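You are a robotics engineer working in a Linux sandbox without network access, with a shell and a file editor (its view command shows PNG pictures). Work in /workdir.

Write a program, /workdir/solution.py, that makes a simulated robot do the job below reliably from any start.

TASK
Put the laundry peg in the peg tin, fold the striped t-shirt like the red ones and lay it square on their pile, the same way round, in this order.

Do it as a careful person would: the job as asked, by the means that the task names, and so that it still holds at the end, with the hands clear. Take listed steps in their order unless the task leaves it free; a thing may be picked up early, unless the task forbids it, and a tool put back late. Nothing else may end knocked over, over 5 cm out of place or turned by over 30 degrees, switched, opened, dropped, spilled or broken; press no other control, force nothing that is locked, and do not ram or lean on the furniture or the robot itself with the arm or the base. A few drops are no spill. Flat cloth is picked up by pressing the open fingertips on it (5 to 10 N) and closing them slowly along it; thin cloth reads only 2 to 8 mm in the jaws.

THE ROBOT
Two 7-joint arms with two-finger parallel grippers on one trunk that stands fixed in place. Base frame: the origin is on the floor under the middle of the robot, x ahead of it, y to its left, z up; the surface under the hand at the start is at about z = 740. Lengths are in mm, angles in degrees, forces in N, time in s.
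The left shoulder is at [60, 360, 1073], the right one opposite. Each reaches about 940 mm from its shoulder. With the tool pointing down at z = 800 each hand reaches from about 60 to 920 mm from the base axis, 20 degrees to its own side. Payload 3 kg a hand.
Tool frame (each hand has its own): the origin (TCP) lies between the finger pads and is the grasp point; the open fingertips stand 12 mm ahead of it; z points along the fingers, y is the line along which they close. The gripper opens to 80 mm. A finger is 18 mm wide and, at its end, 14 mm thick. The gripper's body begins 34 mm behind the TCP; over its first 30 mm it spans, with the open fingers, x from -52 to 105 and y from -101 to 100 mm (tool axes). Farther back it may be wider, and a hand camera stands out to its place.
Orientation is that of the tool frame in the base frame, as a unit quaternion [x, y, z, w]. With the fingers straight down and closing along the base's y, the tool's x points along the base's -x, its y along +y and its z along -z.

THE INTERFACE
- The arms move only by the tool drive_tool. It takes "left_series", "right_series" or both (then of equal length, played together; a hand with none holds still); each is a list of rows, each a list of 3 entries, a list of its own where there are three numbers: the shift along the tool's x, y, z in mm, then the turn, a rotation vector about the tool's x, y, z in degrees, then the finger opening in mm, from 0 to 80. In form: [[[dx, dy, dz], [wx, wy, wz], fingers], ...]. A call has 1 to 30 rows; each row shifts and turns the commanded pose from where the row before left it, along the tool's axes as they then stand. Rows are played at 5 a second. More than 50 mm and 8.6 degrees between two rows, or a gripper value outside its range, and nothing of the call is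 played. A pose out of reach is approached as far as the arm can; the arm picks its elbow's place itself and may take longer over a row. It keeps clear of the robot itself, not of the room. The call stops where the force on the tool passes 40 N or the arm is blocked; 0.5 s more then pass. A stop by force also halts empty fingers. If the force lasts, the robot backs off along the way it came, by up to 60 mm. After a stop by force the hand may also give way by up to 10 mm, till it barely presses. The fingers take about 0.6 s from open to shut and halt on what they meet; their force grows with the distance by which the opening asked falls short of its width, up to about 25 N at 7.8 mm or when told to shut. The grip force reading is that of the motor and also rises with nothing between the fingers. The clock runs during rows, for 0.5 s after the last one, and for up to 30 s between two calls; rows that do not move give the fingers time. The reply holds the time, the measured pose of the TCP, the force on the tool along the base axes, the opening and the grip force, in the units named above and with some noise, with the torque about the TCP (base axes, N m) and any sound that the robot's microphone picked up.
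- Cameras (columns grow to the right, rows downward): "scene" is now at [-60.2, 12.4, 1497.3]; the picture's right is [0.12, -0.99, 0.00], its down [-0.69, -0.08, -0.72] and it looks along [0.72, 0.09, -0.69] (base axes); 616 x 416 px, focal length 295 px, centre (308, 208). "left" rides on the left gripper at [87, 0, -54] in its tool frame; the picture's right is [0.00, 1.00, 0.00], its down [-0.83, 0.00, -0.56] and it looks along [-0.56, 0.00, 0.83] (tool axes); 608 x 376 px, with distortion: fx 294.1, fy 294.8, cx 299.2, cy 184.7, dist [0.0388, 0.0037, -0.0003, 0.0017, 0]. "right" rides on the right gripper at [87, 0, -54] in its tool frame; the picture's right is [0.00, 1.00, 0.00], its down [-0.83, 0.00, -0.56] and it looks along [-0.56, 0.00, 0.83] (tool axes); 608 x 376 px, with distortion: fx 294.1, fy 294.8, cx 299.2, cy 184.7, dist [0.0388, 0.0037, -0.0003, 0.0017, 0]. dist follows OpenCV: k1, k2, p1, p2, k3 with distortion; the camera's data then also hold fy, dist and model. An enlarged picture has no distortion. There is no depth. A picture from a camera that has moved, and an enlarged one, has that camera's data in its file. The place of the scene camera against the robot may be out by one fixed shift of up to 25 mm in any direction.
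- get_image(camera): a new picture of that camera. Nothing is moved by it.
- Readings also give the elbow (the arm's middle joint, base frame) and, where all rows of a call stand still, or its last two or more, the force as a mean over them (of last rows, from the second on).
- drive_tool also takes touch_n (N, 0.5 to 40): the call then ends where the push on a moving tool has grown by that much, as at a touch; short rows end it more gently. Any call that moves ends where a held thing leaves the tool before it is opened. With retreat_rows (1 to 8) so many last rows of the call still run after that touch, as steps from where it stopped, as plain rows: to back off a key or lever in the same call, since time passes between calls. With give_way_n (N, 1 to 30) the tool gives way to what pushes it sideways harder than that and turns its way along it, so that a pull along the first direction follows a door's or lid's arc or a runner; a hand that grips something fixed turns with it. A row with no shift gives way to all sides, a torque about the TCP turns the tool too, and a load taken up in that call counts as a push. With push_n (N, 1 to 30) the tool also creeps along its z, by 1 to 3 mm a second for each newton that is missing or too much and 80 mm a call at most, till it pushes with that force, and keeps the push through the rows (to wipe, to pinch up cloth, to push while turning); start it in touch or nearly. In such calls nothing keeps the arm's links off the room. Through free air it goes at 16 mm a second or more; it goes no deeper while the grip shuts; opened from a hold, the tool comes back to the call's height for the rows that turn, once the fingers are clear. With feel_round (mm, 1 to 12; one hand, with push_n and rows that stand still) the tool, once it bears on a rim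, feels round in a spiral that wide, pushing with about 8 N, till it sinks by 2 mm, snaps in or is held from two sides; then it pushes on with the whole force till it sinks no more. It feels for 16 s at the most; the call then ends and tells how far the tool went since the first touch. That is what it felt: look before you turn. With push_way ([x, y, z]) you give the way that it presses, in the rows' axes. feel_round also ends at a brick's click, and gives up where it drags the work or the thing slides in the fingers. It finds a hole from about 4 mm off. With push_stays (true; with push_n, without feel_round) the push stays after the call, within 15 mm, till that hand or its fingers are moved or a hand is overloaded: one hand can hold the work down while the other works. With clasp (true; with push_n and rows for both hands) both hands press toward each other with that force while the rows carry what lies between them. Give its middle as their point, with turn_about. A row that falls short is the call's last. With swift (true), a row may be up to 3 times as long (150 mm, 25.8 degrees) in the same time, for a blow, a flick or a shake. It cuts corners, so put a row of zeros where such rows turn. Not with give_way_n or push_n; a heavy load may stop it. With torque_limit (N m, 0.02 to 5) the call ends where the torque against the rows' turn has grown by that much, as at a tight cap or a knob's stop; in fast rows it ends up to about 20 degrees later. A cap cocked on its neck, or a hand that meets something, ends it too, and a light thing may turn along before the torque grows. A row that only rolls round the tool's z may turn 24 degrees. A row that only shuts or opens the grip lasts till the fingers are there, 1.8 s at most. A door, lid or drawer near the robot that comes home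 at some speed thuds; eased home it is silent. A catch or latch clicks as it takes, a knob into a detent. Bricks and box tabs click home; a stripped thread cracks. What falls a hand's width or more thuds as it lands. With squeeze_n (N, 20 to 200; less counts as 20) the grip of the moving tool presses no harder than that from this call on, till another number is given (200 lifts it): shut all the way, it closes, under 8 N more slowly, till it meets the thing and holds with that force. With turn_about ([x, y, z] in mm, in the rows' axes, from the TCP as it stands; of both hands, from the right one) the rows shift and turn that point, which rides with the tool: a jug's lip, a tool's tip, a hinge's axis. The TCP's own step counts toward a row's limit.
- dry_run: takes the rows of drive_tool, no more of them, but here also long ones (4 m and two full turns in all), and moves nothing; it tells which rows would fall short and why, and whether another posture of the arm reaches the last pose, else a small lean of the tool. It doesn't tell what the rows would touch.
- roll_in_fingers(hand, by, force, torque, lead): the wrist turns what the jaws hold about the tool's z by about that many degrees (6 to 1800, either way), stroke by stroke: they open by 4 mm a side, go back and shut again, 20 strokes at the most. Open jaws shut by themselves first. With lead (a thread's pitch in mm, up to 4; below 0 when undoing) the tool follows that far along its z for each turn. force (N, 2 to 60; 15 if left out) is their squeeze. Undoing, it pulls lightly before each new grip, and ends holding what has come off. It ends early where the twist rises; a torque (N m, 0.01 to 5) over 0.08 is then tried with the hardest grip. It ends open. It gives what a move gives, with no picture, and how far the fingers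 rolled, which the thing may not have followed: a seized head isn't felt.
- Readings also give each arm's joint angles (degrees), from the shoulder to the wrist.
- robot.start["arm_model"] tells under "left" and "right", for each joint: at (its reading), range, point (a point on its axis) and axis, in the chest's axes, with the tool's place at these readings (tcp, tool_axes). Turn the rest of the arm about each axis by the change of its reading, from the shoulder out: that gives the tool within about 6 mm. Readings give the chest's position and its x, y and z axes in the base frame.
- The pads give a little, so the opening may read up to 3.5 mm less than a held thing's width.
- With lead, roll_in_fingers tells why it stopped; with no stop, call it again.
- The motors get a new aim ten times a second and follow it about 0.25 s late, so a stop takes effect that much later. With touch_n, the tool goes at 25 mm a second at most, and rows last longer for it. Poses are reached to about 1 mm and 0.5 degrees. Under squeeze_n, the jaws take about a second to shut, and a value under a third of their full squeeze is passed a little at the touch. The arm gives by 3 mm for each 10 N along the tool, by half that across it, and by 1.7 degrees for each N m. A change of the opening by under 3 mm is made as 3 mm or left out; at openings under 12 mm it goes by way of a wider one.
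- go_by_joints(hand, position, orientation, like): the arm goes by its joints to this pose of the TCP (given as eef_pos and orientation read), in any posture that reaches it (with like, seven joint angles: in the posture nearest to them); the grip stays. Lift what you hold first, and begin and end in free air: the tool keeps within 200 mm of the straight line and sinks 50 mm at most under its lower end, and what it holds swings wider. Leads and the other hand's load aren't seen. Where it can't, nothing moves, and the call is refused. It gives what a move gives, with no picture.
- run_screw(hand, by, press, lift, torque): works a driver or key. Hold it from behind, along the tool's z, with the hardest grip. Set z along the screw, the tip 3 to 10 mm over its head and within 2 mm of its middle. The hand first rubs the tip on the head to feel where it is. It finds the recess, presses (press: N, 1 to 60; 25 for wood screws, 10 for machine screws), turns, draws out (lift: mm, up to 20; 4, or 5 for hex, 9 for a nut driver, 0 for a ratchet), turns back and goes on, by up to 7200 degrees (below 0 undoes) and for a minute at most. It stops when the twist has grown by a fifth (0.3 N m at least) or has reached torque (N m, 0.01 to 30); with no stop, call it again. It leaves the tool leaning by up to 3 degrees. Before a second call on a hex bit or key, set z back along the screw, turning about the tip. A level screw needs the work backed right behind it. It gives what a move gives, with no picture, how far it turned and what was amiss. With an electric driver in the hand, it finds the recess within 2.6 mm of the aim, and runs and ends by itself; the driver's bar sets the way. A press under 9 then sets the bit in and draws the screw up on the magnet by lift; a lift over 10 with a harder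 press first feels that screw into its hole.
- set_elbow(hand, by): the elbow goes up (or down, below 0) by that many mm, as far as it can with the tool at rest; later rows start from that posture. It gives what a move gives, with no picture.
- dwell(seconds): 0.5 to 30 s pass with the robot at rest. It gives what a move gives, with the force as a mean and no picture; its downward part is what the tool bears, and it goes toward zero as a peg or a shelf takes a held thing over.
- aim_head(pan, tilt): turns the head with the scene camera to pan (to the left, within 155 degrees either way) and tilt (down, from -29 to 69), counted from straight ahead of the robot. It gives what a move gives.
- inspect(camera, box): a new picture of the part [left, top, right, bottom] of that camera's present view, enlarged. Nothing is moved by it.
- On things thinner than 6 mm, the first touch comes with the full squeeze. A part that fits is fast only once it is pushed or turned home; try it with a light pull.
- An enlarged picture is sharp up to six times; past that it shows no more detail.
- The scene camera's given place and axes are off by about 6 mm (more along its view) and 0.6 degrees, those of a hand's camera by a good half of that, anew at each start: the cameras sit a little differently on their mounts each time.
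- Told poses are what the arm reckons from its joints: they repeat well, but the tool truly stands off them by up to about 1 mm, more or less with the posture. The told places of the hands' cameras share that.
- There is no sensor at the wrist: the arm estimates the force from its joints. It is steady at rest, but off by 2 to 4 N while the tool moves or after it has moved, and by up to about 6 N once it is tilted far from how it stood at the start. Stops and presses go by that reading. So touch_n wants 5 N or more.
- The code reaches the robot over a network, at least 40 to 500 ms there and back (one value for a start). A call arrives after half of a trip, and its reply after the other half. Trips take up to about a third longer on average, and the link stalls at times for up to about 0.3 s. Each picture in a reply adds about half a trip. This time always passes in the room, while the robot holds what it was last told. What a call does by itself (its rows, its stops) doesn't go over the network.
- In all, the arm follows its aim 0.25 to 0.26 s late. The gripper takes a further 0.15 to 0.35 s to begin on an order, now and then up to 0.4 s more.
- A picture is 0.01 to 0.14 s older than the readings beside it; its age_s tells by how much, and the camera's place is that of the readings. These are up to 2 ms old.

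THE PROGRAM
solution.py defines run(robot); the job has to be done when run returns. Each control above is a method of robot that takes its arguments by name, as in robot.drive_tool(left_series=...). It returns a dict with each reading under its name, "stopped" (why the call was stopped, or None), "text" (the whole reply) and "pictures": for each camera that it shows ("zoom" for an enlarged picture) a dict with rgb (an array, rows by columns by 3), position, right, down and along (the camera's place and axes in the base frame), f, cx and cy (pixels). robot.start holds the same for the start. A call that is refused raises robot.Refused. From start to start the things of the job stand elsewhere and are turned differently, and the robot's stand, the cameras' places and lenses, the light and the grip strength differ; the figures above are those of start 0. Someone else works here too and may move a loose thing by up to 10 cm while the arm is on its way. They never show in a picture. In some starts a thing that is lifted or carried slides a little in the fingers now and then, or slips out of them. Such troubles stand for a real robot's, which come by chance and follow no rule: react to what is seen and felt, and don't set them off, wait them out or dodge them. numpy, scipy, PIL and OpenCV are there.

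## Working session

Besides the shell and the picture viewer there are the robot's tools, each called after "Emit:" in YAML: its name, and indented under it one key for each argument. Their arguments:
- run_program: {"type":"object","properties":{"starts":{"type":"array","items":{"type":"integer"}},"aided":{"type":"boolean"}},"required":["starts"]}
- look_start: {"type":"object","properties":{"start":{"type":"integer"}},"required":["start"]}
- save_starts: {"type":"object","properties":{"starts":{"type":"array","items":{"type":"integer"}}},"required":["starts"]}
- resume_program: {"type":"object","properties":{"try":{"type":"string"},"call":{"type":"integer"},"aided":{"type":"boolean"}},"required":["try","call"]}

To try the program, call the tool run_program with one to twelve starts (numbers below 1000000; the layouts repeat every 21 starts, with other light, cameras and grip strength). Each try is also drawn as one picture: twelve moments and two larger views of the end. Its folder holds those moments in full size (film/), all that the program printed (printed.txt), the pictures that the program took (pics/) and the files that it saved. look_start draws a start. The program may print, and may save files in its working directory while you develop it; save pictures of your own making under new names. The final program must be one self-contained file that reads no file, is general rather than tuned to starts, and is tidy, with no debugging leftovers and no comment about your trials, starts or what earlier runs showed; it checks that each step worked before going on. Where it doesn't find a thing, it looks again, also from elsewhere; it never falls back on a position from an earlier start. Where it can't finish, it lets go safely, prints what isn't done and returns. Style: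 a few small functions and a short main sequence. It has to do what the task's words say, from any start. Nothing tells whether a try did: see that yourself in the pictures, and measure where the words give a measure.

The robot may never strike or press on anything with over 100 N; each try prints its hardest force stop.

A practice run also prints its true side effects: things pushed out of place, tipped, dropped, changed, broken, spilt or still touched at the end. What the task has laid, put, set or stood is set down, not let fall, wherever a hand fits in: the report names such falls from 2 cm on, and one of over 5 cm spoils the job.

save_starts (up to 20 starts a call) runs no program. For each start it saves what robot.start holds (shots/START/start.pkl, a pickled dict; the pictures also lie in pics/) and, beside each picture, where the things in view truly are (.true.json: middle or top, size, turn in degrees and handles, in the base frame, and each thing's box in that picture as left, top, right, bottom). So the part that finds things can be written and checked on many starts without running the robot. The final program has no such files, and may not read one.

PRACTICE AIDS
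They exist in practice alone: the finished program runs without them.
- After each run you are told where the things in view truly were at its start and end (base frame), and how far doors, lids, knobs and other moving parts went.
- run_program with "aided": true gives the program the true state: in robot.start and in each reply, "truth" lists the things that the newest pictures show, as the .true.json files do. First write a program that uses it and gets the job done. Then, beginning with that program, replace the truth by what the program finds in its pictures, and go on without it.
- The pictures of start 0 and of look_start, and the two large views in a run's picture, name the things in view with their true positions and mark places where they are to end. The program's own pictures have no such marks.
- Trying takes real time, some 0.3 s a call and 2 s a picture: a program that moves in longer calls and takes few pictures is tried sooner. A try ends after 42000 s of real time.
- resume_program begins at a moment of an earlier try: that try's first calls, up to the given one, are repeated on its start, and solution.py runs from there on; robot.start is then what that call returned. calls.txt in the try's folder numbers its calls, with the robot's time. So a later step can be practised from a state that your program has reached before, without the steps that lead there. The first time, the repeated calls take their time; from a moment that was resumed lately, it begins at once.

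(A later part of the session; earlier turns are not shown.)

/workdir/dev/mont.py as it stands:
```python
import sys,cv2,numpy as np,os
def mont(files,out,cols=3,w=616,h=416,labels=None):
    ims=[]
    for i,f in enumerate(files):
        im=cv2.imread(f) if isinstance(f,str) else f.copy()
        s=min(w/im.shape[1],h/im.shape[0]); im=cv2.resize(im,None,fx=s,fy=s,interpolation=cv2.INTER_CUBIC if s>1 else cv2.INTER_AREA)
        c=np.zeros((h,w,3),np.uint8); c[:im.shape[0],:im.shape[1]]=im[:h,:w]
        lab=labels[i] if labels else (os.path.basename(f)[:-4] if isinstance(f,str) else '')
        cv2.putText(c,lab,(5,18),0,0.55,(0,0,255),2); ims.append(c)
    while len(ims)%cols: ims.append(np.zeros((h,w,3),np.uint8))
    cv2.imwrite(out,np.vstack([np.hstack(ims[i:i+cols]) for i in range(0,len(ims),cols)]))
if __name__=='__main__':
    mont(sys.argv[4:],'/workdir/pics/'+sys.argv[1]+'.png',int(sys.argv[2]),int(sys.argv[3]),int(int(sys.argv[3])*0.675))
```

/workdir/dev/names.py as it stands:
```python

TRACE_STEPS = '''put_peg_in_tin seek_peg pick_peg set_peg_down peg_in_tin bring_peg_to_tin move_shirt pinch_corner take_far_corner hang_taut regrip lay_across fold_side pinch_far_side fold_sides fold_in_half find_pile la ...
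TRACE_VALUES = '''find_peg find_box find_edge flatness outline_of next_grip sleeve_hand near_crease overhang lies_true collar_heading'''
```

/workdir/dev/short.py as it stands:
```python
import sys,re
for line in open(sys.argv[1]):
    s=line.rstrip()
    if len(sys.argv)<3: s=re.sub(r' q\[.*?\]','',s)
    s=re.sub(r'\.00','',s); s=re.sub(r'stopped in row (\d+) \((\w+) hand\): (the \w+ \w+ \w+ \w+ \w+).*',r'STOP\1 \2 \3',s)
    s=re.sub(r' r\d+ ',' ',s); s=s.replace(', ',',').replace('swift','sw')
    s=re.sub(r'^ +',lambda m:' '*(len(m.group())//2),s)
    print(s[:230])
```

View /workdir/pics/m.png

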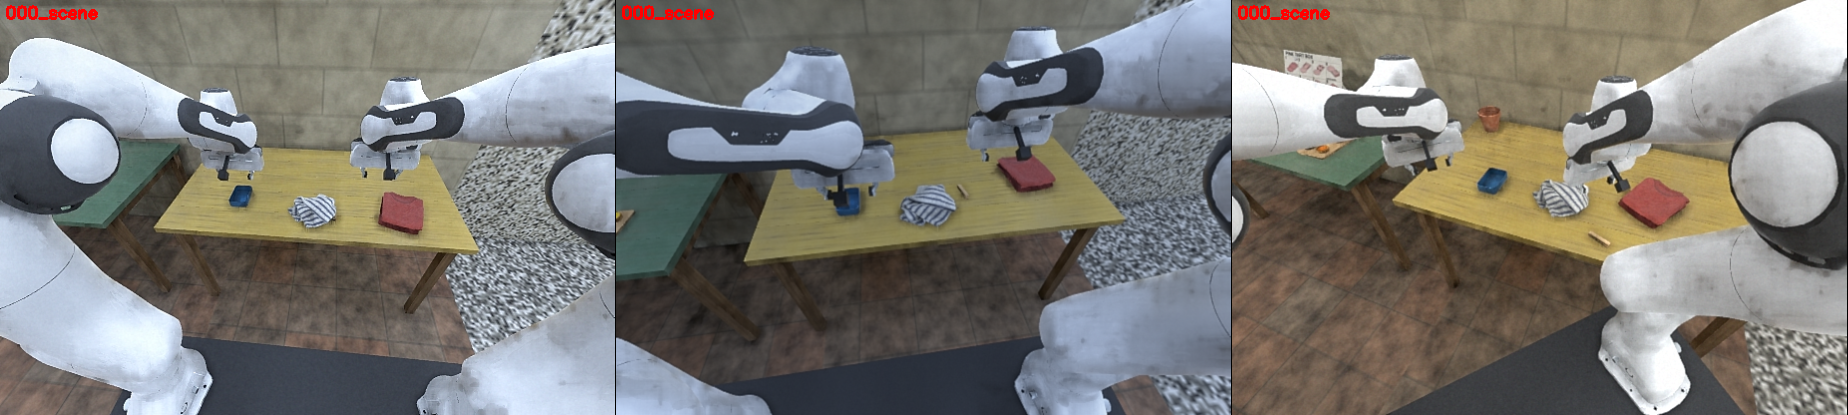

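```bash
cd /workdir; d=runs/021_start117; python3 dev/mont.py m 4 480 $d/v01_.png $d/v02_.png $d/v11*.png $d/v12*.png $d/v13*.png $d/v17*.png runs/021_start119/film/09*.png runs/021_start119/film/11*.png runs/021_start111/v0[3-9]*.png runs/021_start111/v10*.png
```

```text
(no output)
```

View /workdir/pics/m.png

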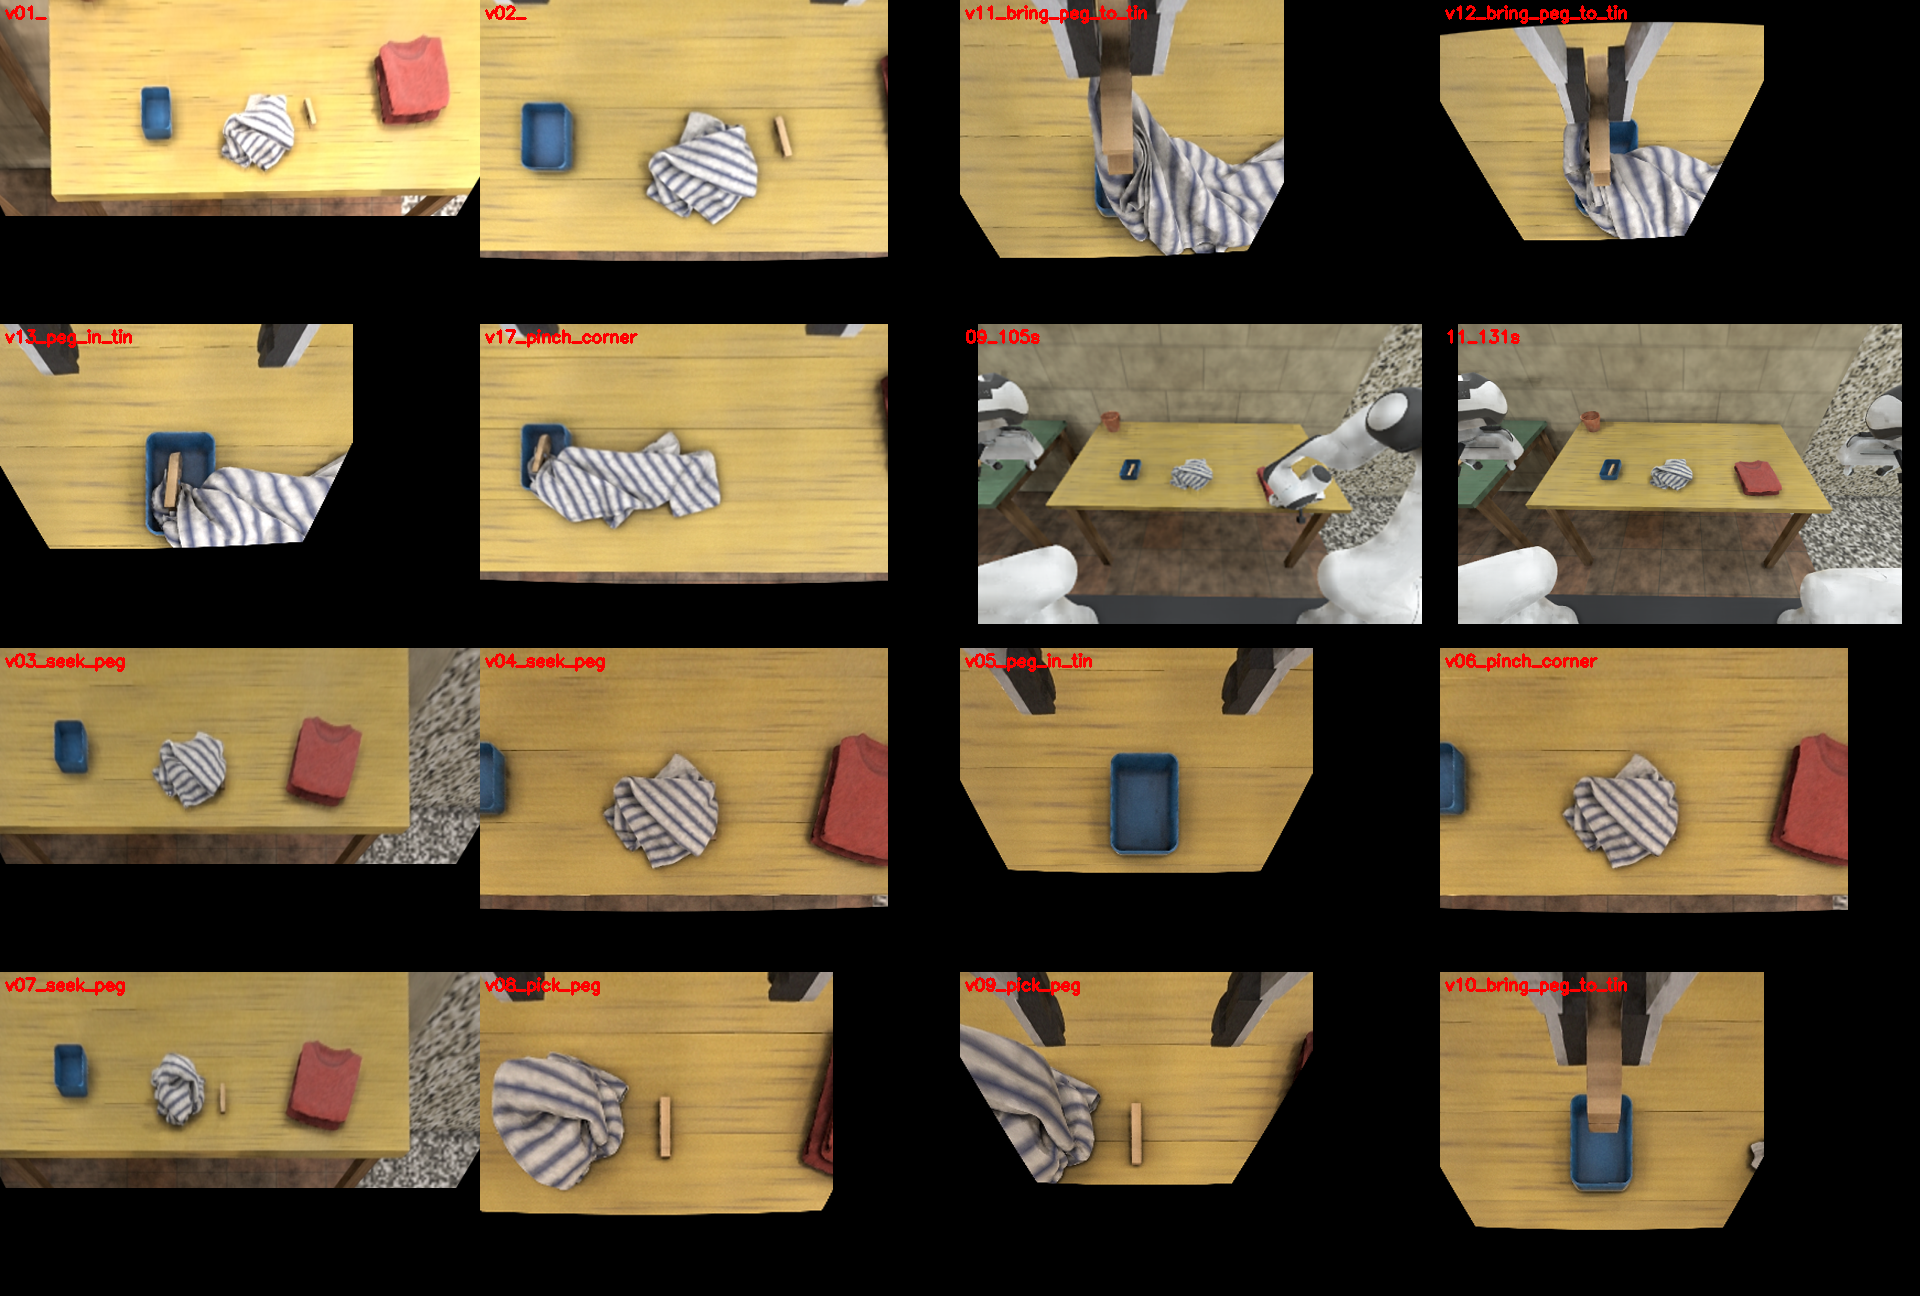

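```bash
cd /workdir; for n in 106 108 110 111 113 115 119 122 124 125; do echo == $n; awk '/> carry_to_pile/{f=1;print} /> push_pile_home/{f=0} f&&/SHORT/' runs/021_start$n/log.txt | cut -c1-130 | head -12; done; python3 dev/short.py runs/021_start110/log.txt q | sed -n '/#78 /,/#88 /p' | grep -v truth | cut -c1-220;  python3 dev/short.py runs/021_start106/log.txt q | sed -n '/#78 /,/#94 /p' | grep -v truth | cut -c1-220
```

```text
== 106
> carry_to_pile . [..] ([624.6, 75.7],229.00,189.00,90) ([636.9, -241.7],229.00,189.00,10.41) True
> carry_to_pile . [..] ([624.6, 75.7],229.00,189.00,90) ([638.4, -239.8],229.00,189.00,8.30) False
== 108
> carry_to_pile . [..] ([629.6, 100.3],229.00,189.00,90) ([641.0, -248.0],229.00,189.00,5.95) True
> carry_to_pile . [..] ([629.6, 100.3],229.00,189.00,90) ([640.9, -247.3],229.00,189.00,7.13) False
== 110
> carry_to_pile . [..] ([660.0, 26.5],229.00,189.00,90) ([670.3, -261.5],229.00,189.00,9.87) True
> carry_to_pile . [..] ([660.0, 26.5],229.00,189.00,90) ([661.4, -286.1],229.00,189.00,95.44) False
  SHORT right 26 27 [573.9, -158.3, 1019.0]
  SHORT left 49 27 [723.3, -144.1, 1019.0]
  SHORT right 61 27 [577.1, -191.2, 972.0]
  SHORT left 94 28 [726.4, -176.9, 972.0]
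  SHORT right 172 27 [585.9, -284.2, 887.5]
  SHORT left 208 49 [735.2, -270.0, 887.5]
  SHORT right 233 26 [592.2, -350.4, 830.0]
  SHORT left 291 41 [741.5, -336.2, 830.0]
  SHORT right 224 27 [595.5, -385.3, 812.0]
  SHORT left 285 36 [744.9, -371.1, 812.0]
== 111
> carry_to_pile . [..] ([660.0, 104.9],229.00,189.00,90) ([675.1, -237.8],229.00,189.00,9.46) True
== 113
> carry_to_pile . [..] ([632.1, -25.5],229.00,189.00,90) ([638.2, -316.8],229.00,189.00,9.46) True
> carry_to_pile . [..] ([632.1, -25.5],229.00,189.00,90) ([642.9, -316.7],229.00,189.00,8.47) False
== 115
> carry_to_pile . [..] ([630.6, 100.0],229.00,189.00,90) ([644.5, -240.5],229.00,189.00,9.46) True
== 119
> carry_to_pile . [..] ([629.6, 100.0],229.00,189.00,90) ([640.6, -243.2],229.00,189.00,11.31) True
== 122
> carry_to_pile . [..] ([632.1, 77.2],229.00,189.00,90) ([652.8, -241.0],229.00,189.00,8.30) True
> carry_to_pile . [..] ([632.1, 77.2],229.00,189.00,90) ([645.0, -242.9],229.00,189.00,9.66) False
== 124
> carry_to_pile . [..] ([629.6, 141.2],229.00,189.00,90) ([639.6, -241.5],229.00,189.00,9.66) True
> carry_to_pile . [..] ([629.6, 141.2],229.00,189.00,90) ([640.6, -239.8],229.00,189.00,9.66) False
== 125
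> carry_to_pile . [..] ([627.1, 75.2],229.00,189.00,90) ([638.0, -238.1],229.00,189.00,7.13) True
```

```bash
cd /workdir; ls; wc -l src/*.py dev/*.py; cat dev/build.sh
```

```text
__pycache__
dev
pics
runs
shots
solution.py
src
src_A
src_C
src_D
src_E
src_F
src_G
start0
    54 src/a_head.py
   305 src/b_see.py
   192 src/c_move.py
   599 src/d_job.py
   121 dev/base.py
    26 dev/e1.py
    77 dev/e10.py
    28 dev/e11.py
    19 dev/e2.py
    99 dev/e3.py
    37 dev/e4.py
    16 dev/e5.py
    53 dev/e6.py
    62 dev/e7.py
    51 dev/e8.py
    17 dev/e9.py
   107 dev/fake.py
    19 dev/grips.py
    23 dev/kin.py
    19 dev/lays.py
    13 dev/mont.py
     3 dev/names.py
     8 dev/short.py
    19 dev/story.py
    23 dev/t_fit.py
    20 dev/t_hang.py
    26 dev/t_hang2.py
    16 dev/t_kin.py
    29 dev/t_origami.py
    13 dev/t_pile.py
    25 dev/t_scene.py
    70 dev/wrap.py
    20 dev/x.py
  2209 total
#!/bin/bash
# usage: build.sh [final | extra.py]
cd /workdir
if [ "$1" = final ]; then cat src/[a-z]_*.py > solution.py; else cat src/[a-z]_*.py dev/names.py $1 dev/wrap.py > solution.py; fi
python3 -m py_compile solution.py
```

```bash
cd /workdir; cat src/a_head.py src/b_see.py
```

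```text
"""Put the peg in the tin, then fold the striped t-shirt and lay it on the pile of red ones.

Lengths are in mm and angles in degrees, in the robot's base frame. Places on the shirt are
given as (u, v): u across from its centre line, v from the hem toward the collar.
"""
from collections import namedtuple

import cv2
import numpy as np
from scipy.spatial.transform import Rotation

TABLE = 740.0                      # height of the table top
TIPS = 12.0                        # the fingertips stand this far ahead of the TCP
SIDE = {'left': 1, 'right': -1}
OTHER = {'left': 'right', 'right': 'left'}
CAMERA = np.array([87.0, 0.0, -54.0])
HALF_OUTLINE = [(0, 0), (160, 0), (158, 252), (203, 246), (247, 325), (147, 385), (45, 424), (0, 412)]
OUTLINE = np.array(HALF_OUTLINE + [(-u, v) for u, v in HALF_OUTLINE[-2:0:-1]], float)
LENGTH, YOKE = 424.0, 320.0        # the shirt is plain from the yoke to the collar
CORNERS = {'hem': np.array([160.0, 0.0]), 'sleeve': np.array([247.0, 325.0])}
POINTING = {'hem': np.array([0.707, -0.707]), 'sleeve': np.array([0.975, 0.222])}
FOLDED = (229.0, 189.0)            # length and width of a folded shirt
PILE_TOP = TABLE + 42
GRIPS = {'hem': np.array([137.0, 18.0]), 'sleeve': np.array([175.0, 348.0])}      # where one side is held
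CREASE = 90.0                      # the u at which the sides are folded in
APART = 150.0                      # how near to each other the hands can work
MISFIT = 0.43                      # a picture of the hanging shirt that is explained worse isn't trusted
PATIENCE = 1000.0                  # seconds after which nothing is begun anew


class Trouble(Exception):
    """A step did not work."""


class Slip(Trouble):
    """A hand that should hold something is empty."""


def unit(v):
    return np.asarray(v, float) / (np.linalg.norm(v) + 1e-9)


def heading(v):
    return np.degrees(np.arctan2(v[1], v[0]))


def way(angle):
    return np.array([np.cos(np.radians(angle)), np.sin(np.radians(angle))])


def wrap(angle, period=360):
    return (angle + period / 2) % period - period / 2


# ---------------------------------------------------------------- seeing

def project(picture, points):
    d = np.asarray(points, float) - picture['position']
    depth = np.maximum(d @ picture['along'], 1.0)
    x, y = d @ picture['right'] / depth, d @ picture['down'] / depth
    if 'dist' in picture:
        k1, k2, p1, p2, _ = picture['dist']
        r2 = x * x + y * y
        gain = 1 + k1 * r2 + k2 * r2 * r2
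        x, y = (x * gain + 2 * p1 * x * y + p2 * (r2 + 2 * x * x),
                y * gain + p1 * (r2 + 2 * y * y) + 2 * p2 * x * y)
    return picture['cx'] + picture['f'] * x, picture['cy'] + picture.get('fy', picture['f']) * y


def disc(size):
    return cv2.getStructuringElement(cv2.MORPH_ELLIPSE, (size, size))


def morph(mask, how, size):
    return cv2.morphologyEx(mask.astype(np.uint8), how, disc(size)) > 0


def blur(image, sigma):
    return cv2.GaussianBlur(image.astype(np.float32), (0, 0), sigma)


class View:
    """A picture redrawn on a level plane (or on an upright one, with x as the height), and its colours."""

    def __init__(self, picture, low, high, level, res=2.0, upright=False):
        self.low, self.res, self.level, self.eye = np.array(low, float), res, level, np.array(picture['position'])
        self.x, self.y = np.meshgrid(np.arange(low[0], high[0], res), np.arange(low[1], high[1], res), indexing='ij')
        plane = [self.x, self.y, np.full_like(self.x, level)]
        col, row = project(picture, np.stack(plane[::-1] if upright else plane, -1))
        rows, cols = picture['rgb'].shape[:2]
        self.seen = (col > 1) & (col < cols - 2) & (row > 1) & (row < rows - 2)
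        if 'dist' in picture:
            self.seen &= (row < 258) | (np.abs(col - 300) < 70)       # the open fingers hide the rest
        self.rgb = cv2.remap(picture['rgb'], col.astype(np.float32), row.astype(np.float32), cv2.INTER_LINEAR)
        bright = np.log(blur(self.rgb, 1.2 / res) + 4)
        red, blue = bright[..., 0] - bright[..., 1], bright[..., 2] - bright[..., 1]
        wood = self.seen & (blue < -0.3) & (red < 0.33)
        if wood.sum() < 200:
            raise Trouble('the table is not in view')
        red, blue = red - np.median(red[wood]), blue - np.median(blue[wood])
        self.light = bright[..., 1]
        self.table = self.seen & (blue < 0.12) & (np.abs(red) < 0.12)
        self.top = self.seen if upright else self.seen & self.hull(morph(self.table, cv2.MORPH_OPEN, self.size(24)))
        self.cloth = self.top & (blue > 0.29) & (red < 0.06) & (red > -0.42)
        self.red = self.top & (blue > 0.2) & (red > 0.3)
        self.blue = self.top & (blue > 0.5) & (red < -0.42)
        self.beige = self.top & (blue > 0.14) & (blue < 0.42) & (red > -0.07) & (red < 0.13)

    def hull(self, mask):
        corners = [cv2.findNonZero(blob.astype(np.uint8)) for blob in self.blobs(mask, 6000)]
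        if not corners:
            raise Trouble('the table is not in view')
        return cv2.fillConvexPoly(np.zeros(mask.shape, np.uint8), cv2.convexHull(np.vstack(corners)), 1) > 0

    def points(self, mask):
        return np.stack([self.x[mask], self.y[mask]], -1)

    def pixels(self, points):
        return (np.asarray(points) - self.low) / self.res

    def at(self, image, points):
        index = np.clip(np.rint(self.pixels(points)).astype(int), 0, np.array(image.shape[:2]) - 1)
        return image[index[..., 0], index[..., 1]]

    def footprint(self, mask, below):
        """What is left of a thick thing's mask without its sides, which reach this far below the view's level."""
        gain = (self.eye[2] - self.level) / (self.eye[2] - self.level + below)
        return mask & self.at(mask, self.eye[:2] + gain * (np.stack([self.x, self.y], -1) - self.eye[:2]))

    def size(self, mm):
        return int(mm / self.res) // 2 * 2 + 1

    def blobs(self, mask, least):
        """The mask's connected parts of at least this area, the largest first, with their holes filled."""
        contours, _ = cv2.findContours(mask.astype(np.uint8), cv2.RETR_EXTERNAL, cv2.CHAIN_APPROX_SIMPLE)
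        contours = sorted(contours, key=cv2.contourArea, reverse=True)
        return [cv2.drawContours(np.zeros(mask.shape, np.uint8), [c], -1, 1, -1) > 0
                for c in contours if cv2.contourArea(c) * self.res ** 2 >= least]

    def shirt(self, allowed=True):
        mask = self.cloth & allowed & ~morph(self.blue, cv2.MORPH_DILATE, self.size(8))
        mask = morph(morph(mask, cv2.MORPH_CLOSE, self.size(6)), cv2.MORPH_OPEN, self.size(10))
        stripes = np.abs(self.stripes(mask)) > 0.5
        found = [b for b in self.blobs(mask, 1500) if (b & stripes).sum() > 0.15 * b.sum()]
        if not found:
            raise Trouble('the striped t-shirt is not in view')
        return found[0]

    def stripes(self, mask):
        """Per pixel a complex number: 0 on plain cloth, else of size 1 at twice the heading across the stripes."""
        inner = morph(mask, cv2.MORPH_ERODE, self.size(10))
        along_x, along_y = np.gradient(blur(self.light, 2 / self.res), self.res)
        twice = inner * (along_x + 1j * along_y) ** 2
        sigma = 9 / self.res
        mean = (blur(twice.real, sigma) + 1j * blur(twice.imag, sigma)) / (blur(inner, sigma) + 0.05)
        return mask * mean / np.maximum(np.abs(mean), 0.0008)


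Box = namedtuple('Box', 'centre length width angle')


def box_round(points):
    """The smallest rectangle round the points; angle is the heading of its long side."""
    centre, (a, b), angle = cv2.minAreaRect(points.astype(np.float32))
    return Box(np.array(centre), max(a, b), min(a, b), wrap(angle if a >= b else angle + 90, 180))


def find_peg(view):
    others = morph(view.cloth & ~view.beige, cv2.MORPH_OPEN, view.size(14)) | view.red | view.blue
    mask = view.beige & ~morph(others, cv2.MORPH_DILATE, view.size(8))
    mask = morph(morph(mask, cv2.MORPH_CLOSE, view.size(7)), cv2.MORPH_OPEN, view.size(7))
    for blob in view.blobs(mask, 400):
        box = box_round(view.points(blob))
        rim = morph(blob, cv2.MORPH_DILATE, view.size(24)) & ~morph(blob, cv2.MORPH_DILATE, view.size(10))
        if 55 < box.length < 115 and box.width < 42 and view.table[rim & view.top].mean() > 0.5:
            return box
    return None


def find_box(view, mask, length, width):
    """The patch of this colour that has about this size."""
    for blob in view.blobs(morph(mask, cv2.MORPH_CLOSE, view.size(8)), 0.5 * length * width):
        box = box_round(view.points(blob))
        if box.length < length + 90 and box.width < width + 90:
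            return box
    return None


def find_edge(view):
    """How far ahead the table begins."""
    return float(np.percentile([view.x[column.argmax(), 0] for column in view.top.T if column.any()], 30))


class Lie:
    """How the flat shirt lies: where its hem's middle is and which way its collar points."""

    def __init__(self, origin, angle):
        self.origin, self.angle = np.array(origin, float), angle
        self.axes = np.array([way(angle - 90), way(angle)])
        self.far = 1.0 if self.axes[0, 0] > 0 else -1.0       # the sign of u on the side away from the robot

    def place(self, own):
        return self.origin + np.asarray(own, float) @ self.axes

    def own(self, points):
        return (np.asarray(points) - self.origin) @ self.axes.T


def along_outline(corners, step=6.0):
    """Points along a chain of corners, and the unit normals there."""
    points, normals = [], []
    for a, b in zip(corners, corners[1:]):
        a, b = np.array(a, float), np.array(b, float)
        for share in np.arange(step / 2, np.linalg.norm(b - a), step):
            points.append(a + share * unit(b - a))
            normals.append(unit([b[1] - a[1], a[0] - b[0]]))
    return np.array(points), np.array(normals)


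def rim_of(view, mask):
    """The mask's outline, where it is really seen against something else."""
    hidden = morph(~view.top, cv2.MORPH_DILATE, 5)
    return mask & ~morph(mask, cv2.MORPH_ERODE, 3) & ~hidden


def distance_to(view, mask):
    return cv2.distanceTransform((~mask).astype(np.uint8), cv2.DIST_L2, 3) * view.res


def corner_lie(points, lie, part):
    """How the shirt lies, judging by its far hem corner or sleeve tip alone; lie is a rough guess."""
    out = POINTING[part] * [lie.far, 1] @ lie.axes
    tip = points[np.argmax(points @ out)]
    inner = points[np.linalg.norm(points - tip, axis=1) < 70].mean(0)
    angle = lie.angle + np.clip(wrap(heading(tip - inner) - heading(out)), -25, 25)
    return Lie(tip + 3 * out - Lie((0, 0), angle).place(CORNERS[part] * [lie.far, 1]), angle)


def flatness(view, mask, lies):
    """How much of the far half's outline is where it should be, going by its two corners."""
    far = lies['hem'].far
    own = np.array([corner * [far, 1] for corner in CORNERS.values()])
    seen = np.array([lies[part].place(corner) for part, corner in zip(CORNERS, own)])
    angle = 90 + heading(seen[1] - seen[0]) - heading(own[1] - own[0])
    lie = Lie(seen.mean(0) - Lie((0, 0), angle).place(own.mean(0)), wrap(angle))
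    outline = lie.place(along_outline(HALF_OUTLINE[:-1])[0] * [far, 1])
    return np.mean(view.at(distance_to(view, rim_of(view, mask)), outline) < 14)


def near_crease(points, guess):
    """How the shirt lies, judging by its folded near side, and by how much that crease is crooked."""
    u, v = (guess.own(points) * [-guess.far, 1]).T
    rows = np.arange(40, 390, 20)
    edge = [u[np.abs(v - row) < 10].max(initial=0) for row in rows]
    line = np.polyfit(rows, edge, 1)
    hem, collar = (guess.place([guess.far * (CREASE + 3 - np.polyval(line, row)), row]) for row in (0, LENGTH))
    lie = Lie(hem, heading(collar - hem))
    u, v = lie.own(points).T
    start = np.percentile(v[u * lie.far < 20], 0.7)
    return Lie(lie.place([0, start]), lie.angle), np.abs(np.polyval(line, rows) - edge).max()


def outline_of(points, angle):
    """The rectangle round the partly folded shirt, whose length runs about this way."""
    lie = Lie((0, 0), angle + wrap(box_round(points).angle - angle, 90))
    low, high = np.percentile(lie.own(points), [0.3, 99.7], axis=0)
    return Box(lie.place((low + high) / 2), *(high - low)[::-1], lie.angle)


def collar_heading(view, box):
    """Which end of the pile has the collar: its seam is dark and its neck is cut in."""
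    u, v = Lie(box.centre, box.angle).own(np.stack([view.x, view.y], -1)).transpose(2, 0, 1)
    dark = np.maximum(0, blur(view.light, 7) - blur(view.light, 1))
    signs = [dark[(np.abs(u) < 40) & (np.abs(end * v - 58) < 24)].mean()
             + 0.02 * np.mean(~view.red[(np.abs(u) < 30) & (np.abs(end * v - box.length / 2 + 8) < 5)]) for end in (1, -1)]
    return wrap(box.angle + 180 * (signs[1] > signs[0]))


def overhang(packet, pile):
    """The most by which a corner of the folded shirt's outline is off the pile's edges."""
    signs = np.array([(1, 1), (1, -1), (-1, 1), (-1, -1)]) / 2
    corners = Lie(packet.centre, packet.angle).place(signs * [packet.width, packet.length])
    return np.abs(Lie(pile.centre, pile.angle).own(corners) - signs * FOLDED[::-1]).max()


def shows_heart(view, mask):
    return any(blob.sum() * view.res ** 2 < 2500 for blob in view.blobs(view.red & mask, 100))


def farthest_tip(points, direction, inset=40, near=None):
    """A place to pinch just inside the part that reaches farthest in this direction, near a given place if any."""
    reach = points @ unit(direction)
    if near is not None:
        gaps = points - near
        reach -= 0.008 * (gaps @ way(heading(direction) + 90)) ** 2 + 999 * (np.linalg.norm(gaps, axis=1) > 110)
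    return points[np.linalg.norm(points - points[np.argmax(reach)], axis=1) < inset].mean(0)


def pattern_at(own):
    """What the shirt has at these (u, v): 0 nothing, 1 stripes, 2 plain cloth."""
    pattern = cv2.fillPoly(np.zeros((400, 400), np.uint8), [np.rint(OUTLINE[:, ::-1] / 5 + 200).astype(np.int32)], 1)
    index = np.clip(np.rint(own / 5 + 200).astype(int), 0, 399)
    return pattern[index[..., 0], index[..., 1]] * (1 + (own[..., 1] > YOKE))


class Hang:
    """The shirt as it hangs taut between the hands, doubled over the line from one grip to the other.

    Places on it are (s, d): s from the left hand toward the right one, d down from that line.
    """

    def __init__(self, view, left, span):
        mask, self.span = view.shirt(), span
        self.grid = np.stack(np.meshgrid(np.arange(10, span, 14.0), np.arange(40, 450, 14.0)), -1).reshape(-1, 2)
        pixels = left[[2, 1]] - self.grid[:, ::-1]
        self.stripes = view.at(view.stripes(mask), pixels)
        self.filled = view.at(mask, pixels)
        sure = view.at(view.hull(morph(view.table, cv2.MORPH_OPEN, view.size(24))), pixels)
        self.seen = self.filled & (sure | (np.abs(self.stripes) > 0.6))      # plain cloth looks like the wall
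        self.front = shows_heart(view, mask)
        rim, normals = along_outline(np.vstack([OUTLINE, OUTLINE[:1]]), 25)
        spots = np.vstack([rim - 12 * normals, (rim - 55 * normals)[::2]])
        pairs = np.array([(a, b) for a in spots[spots[:, 0] > 0] for b in spots])
        nudges = (np.indices((3, 3, 3, 3)).reshape(4, -1).T - 1).reshape(-1, 2, 2)
        for step in (12, 6, 0):
            pairs = pairs[np.abs(np.linalg.norm(pairs[:, 0] - pairs[:, 1], axis=1) - min(0.93 * span, 490)) < 35]
            misfits = self.misfits(pairs)
            pairs = (pairs[np.argsort(misfits)[:5], None] + step * nudges).reshape(-1, 2, 2)
        self.misfit, self.ends = misfits.min(), pairs[0]
        self.grips = dict(zip(SIDE, self.ends))
        self.depth = self.grid[self.seen, 1].max()

    def own(self, ends, places, side):
        """The (u, v) that hang at these places, on one side of the line."""
        start, run = ends[..., 0, None, :], ends[..., 1, None, :] - ends[..., 0, None, :]
        across = side * run[..., ::-1] * [1, -1] * self.span / (run ** 2).sum(-1, keepdims=True)
        return start + places[:, :1] / self.span * run + places[:, 1:] * across

    def misfits(self, pairs):
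        """For each pair of grips, the share of the picture that it doesn't explain."""
        kinds, costs = [], []
        for side in (1, -1):
            kinds.append(pattern_at(self.own(pairs, self.grid, side)))
            run = (pairs[:, 1] - pairs[:, 0]) @ [-side, 1j]
            expected = (kinds[-1] == 1) * (run / np.abs(run))[:, None] ** 2
            costs.append(np.where(self.filled, 0.5 * np.abs(self.stripes - expected), 0.7))
        totals = [np.where(kinds[a] > 0, costs[a], np.where(kinds[b] > 0, costs[b], self.seen)).sum(1)
                  for a, b in ((0, 1), (1, 0))]
        return np.minimum(*totals) / max(self.seen.sum(), 1)

    def place(self, own):
        run = self.ends[1] - self.ends[0]
        across, along = Lie(self.ends[0], heading(run)).own(own)
        stretch = self.span / np.linalg.norm(run)
        return np.array([along * stretch, abs(across) / stretch])

    def layers(self, places):
        return sum((pattern_at(self.own(self.ends, places, side)) > 0).astype(int) for side in (1, -1))
```

```bash
cd /workdir; cat src/c_move.py
```

```text
# ---------------------------------------------------------------- moving

Aim = namedtuple('Aim', 'place turn opening', defaults=[None])


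def shoulder(hand):
    return np.array([60.0, 360.0 * SIDE[hand], 1073.0])


def outward(hand, place):
    return heading(np.asarray(place)[:2] - shoulder(hand)[:2])


def tilt(lean, toward):
    return Rotation.from_rotvec(lean * np.append(way(toward - 90), 0), degrees=True)


def upright(yaw, lean=0.0, toward=0.0):
    """Fingers down and closing across the heading yaw, then leant with their tips toward another heading."""
    return tilt(lean, toward) * Rotation.from_euler('z', yaw, degrees=True) * Rotation.from_quat([0, 1, 0, 0])


def stretch(hand, aim):
    """How far the wrist is from the shoulder; the arm is straight at about 715."""
    fingers = aim.turn.apply([0, 0, 1])
    d = aim.place - 207 * fingers - shoulder(hand)
    return np.hypot(d @ fingers, np.linalg.norm(d - (d @ fingers) * fingers) - 88)


def first_in_reach(hand, aims, limit):
    aims = list(aims)
    return next((a for a in aims if stretch(hand, a) < limit), None) or min(aims, key=lambda a: stretch(hand, a))


def in_air(hand, place, yaw, opening=None, most=75):
    """The hand at this place, leaning outward no more than the reach asks for."""
    place = np.array(place, float)
    return first_in_reach(hand, (Aim(place, upright(yaw, lean, outward(hand, place)), opening)
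                                 for lean in range(0, most + 1, 3)), 690)


def on_table(hand, spot, yaw):
    """The hand with both fingertips level on the table: it turns off the yaw asked if leaning isn't enough."""
    place, out = np.append(spot, TABLE + TIPS), outward(hand, spot)
    yaws = [out + np.clip(wrap(yaw - out), -limit, limit) for limit in range(180, -1, -10)]
    return first_in_reach(hand, (Aim(place, upright(yaw, lean, yaw + np.clip(wrap(out - yaw), -10, 10)))
                                 for yaw in yaws for lean in range(0, 21, 2)), 704)


def side_by_side(far, places):
    """Both hands close together, leaning away from each other; the far one has its camera toward the other."""
    near = OTHER[far]
    axis = heading(places[far] - places[near])
    duck = np.clip((places[near][2] - 830) / 5, 0, 15)          # the near wrist has to pass under the far arm
    leans = {far: [(apart, 0) for apart in range(-20, 0, 2)] + [(0, lean) for lean in range(0, 76, 2)],
             near: [(20, lean) for lean in np.arange(duck, 76, 2)]}
    return {hand: first_in_reach(hand, (Aim(places[hand], tilt(lean, outward(hand, places[hand])) * upright(yaw, apart, yaw))
                                        for apart, lean in leans[hand]), 702)
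            for hand, yaw in ((far, axis), (near, axis + 30 * SIDE[far]))}


def farthest_x(hand, y, radius):
    return shoulder(hand)[0] + np.sqrt(radius ** 2 - (y - shoulder(hand)[1]) ** 2)


def raised(aim, by, opening=None):
    return Aim(aim.place + [0, 0, by], aim.turn, opening)


def looking_at(hand, spot, height, yaw=0.0):
    """The hand with its camera this high over the table and looking down at the spot."""
    def aim(lean):
        turn = upright(yaw, -lean, yaw)
        ray = turn.apply([-0.40, 0, 0.92])
        return Aim(np.append(spot, TABLE) + ray * height / ray[2] - turn.apply(CAMERA), turn, 80)
    return first_in_reach(hand, map(aim, np.arange(min(15, (height - 170) / 20), -31, -3)), 690)


SHUTTING = [(1.0,), (0.35, 0.65, 1.0)]


class Arms:
    def __init__(self, robot):
        self.robot, self.readings = robot, dict(robot.start)
        self.opening = {hand: 80.0 for hand in SIDE}
        self.camera = robot.start['pictures']['scene']

    def call(self, control, **arguments):
        reply = getattr(self.robot, control)(**arguments)
        self.readings.update(reply)
        return reply

    def now(self, hand):
        return Aim(np.array(self.readings[hand + '_eef_pos']), Rotation.from_quat(self.readings[hand + '_orientation']))

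    def width(self, hand):
        return self.readings[hand + '_width']

    def holds(self, hand):
        return self.opening[hand] == 0 and self.width(hand) > 0.9 and self.readings[hand + '_grasp_force'] > 1.2

    def late(self):
        return self.readings['time_s'] > PATIENCE

    def holding(self):
        return [hand for hand in SIDE if self.holds(hand)]

    def move(self, paths, step=47.0, rest=0, **options):
        """Take the hands together through their aims. Returns whether a touch that was asked for ended it."""
        paths = {hand: [path] if isinstance(path, Aim) else path for hand, path in paths.items()}
        at, rows = {hand: self.now(hand) for hand in paths}, {hand: [] for hand in paths}
        swing = 17.0 if step > 50 else 8.4
        for leg in range(max(map(len, paths.values()))):
            to = {hand: path[min(leg, len(path) - 1)] for hand, path in paths.items()}
            shift = {hand: to[hand].place - at[hand].place for hand in paths}
            turn = {hand: (at[hand].turn.inv() * to[hand].turn).as_rotvec(degrees=True) for hand in paths}
            count = int(max(max(np.linalg.norm(shift[h]) / step, np.linalg.norm(turn[h]) / swing) for h in paths)) + 1
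            for hand in paths:
                if to[hand].opening is not None:
                    self.opening[hand] = float(to[hand].opening)
                for row in range(count):
                    axes = at[hand].turn * Rotation.from_rotvec(turn[hand] * row / count, degrees=True)
                    rows[hand].append([axes.inv().apply(shift[hand] / count).tolist(),
                                       (turn[hand] / count).tolist(), self.opening[hand]])
            at = to
        for hand in paths:
            rows[hand] += [[[0, 0, 0], [0, 0, 0], self.opening[hand]]] * rest
        if step > 50:
            options['swift'] = True
        for first in range(0, len(rows[next(iter(rows))]), 30):
            stopped = self.call('drive_tool', **{h + '_series': r[first:first + 30] for h, r in rows.items()},
                                **options)['stopped']
            if stopped and 'touch_n' in options and 'asked' in stopped:
                return True
            if stopped:
                raise (Slip if 'held thing left' in stopped else Trouble)(stopped)
        return False

    def travel(self, paths):
        """A brisk move through free air."""
        self.move(paths, step=95.0, rest=1)

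    def carry(self, paths, **options):
        """A move that checks that every hand that was shut still holds something afterwards."""
        touched = self.move(paths, **options)
        if any(self.opening[hand] == 0 and not self.holds(hand) for hand in paths):
            raise Slip('it slipped out of the fingers')
        return touched

    def pinch(self, aims, opening, height=10, inward=None):
        """Press the open fingertips on cloth that is this high at most, and shut them along it.

        At an edge, the finger that is farther inward stays where it is. A hand that misses tries once more.
        """
        inward = {hand: np.append(inward[hand] if inward else (0, 0), 0) for hand in aims}
        for approach, shares in zip(((65, 65, 25, 0), (20, 20, 0)), SHUTTING):
            self.move({hand: [raised(aim, height + z, opening) for z in approach] for hand, aim in aims.items()}, step=95)
            paths = {hand: [self.now(hand)] * (3 + int(height / 2.6)) for hand in aims}
            for hand, path in paths.items():
                path += [Aim(path[0].place + share * opening / 2 * inward[hand], path[0].turn, (1 - share) * opening)
                         for share in shares]
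            self.move(paths, push_n=7)
            aims = {hand: aim._replace(place=aim.place + 4 * inward[hand]) for hand, aim in aims.items() if not self.holds(hand)}
            opening += 10
            if not aims:
                return
        raise Slip('the fingers took no cloth')

    def unwind(self, hand, aim):
        """Go there with the elbow up again, if it has drifted to where it gets in the other arm's way."""
        if np.abs(self.readings[hand + '_joint angles'][2:5:2]).max() > 25:
            try:
                self.call('go_by_joints', hand=hand, position=aim.place.tolist(), orientation=aim.turn.as_quat().tolist(),
                          like=[-26, -35, 0, 150, 0, 60, -26])
            except self.robot.Refused:
                pass

    def picture(self, camera):
        return self.call('get_image', camera=camera)['pictures'][camera]

    def turn_head(self, pan, tilt):
        self.call('aim_head', pan=pan, tilt=tilt)
        self.camera = self.picture('scene')

    def scene(self, corners):
        """The scene camera's enlarged picture of the room between these points."""
        col, row = project(self.camera, corners)
        rows, cols = self.camera['rgb'].shape[:2]
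        box = np.clip([col.min(), row.min(), col.max(), row.max()], 0, [cols, rows] * 2)
        return self.call('inspect', camera='scene', box=box.astype(int).tolist())['pictures']['zoom']
```

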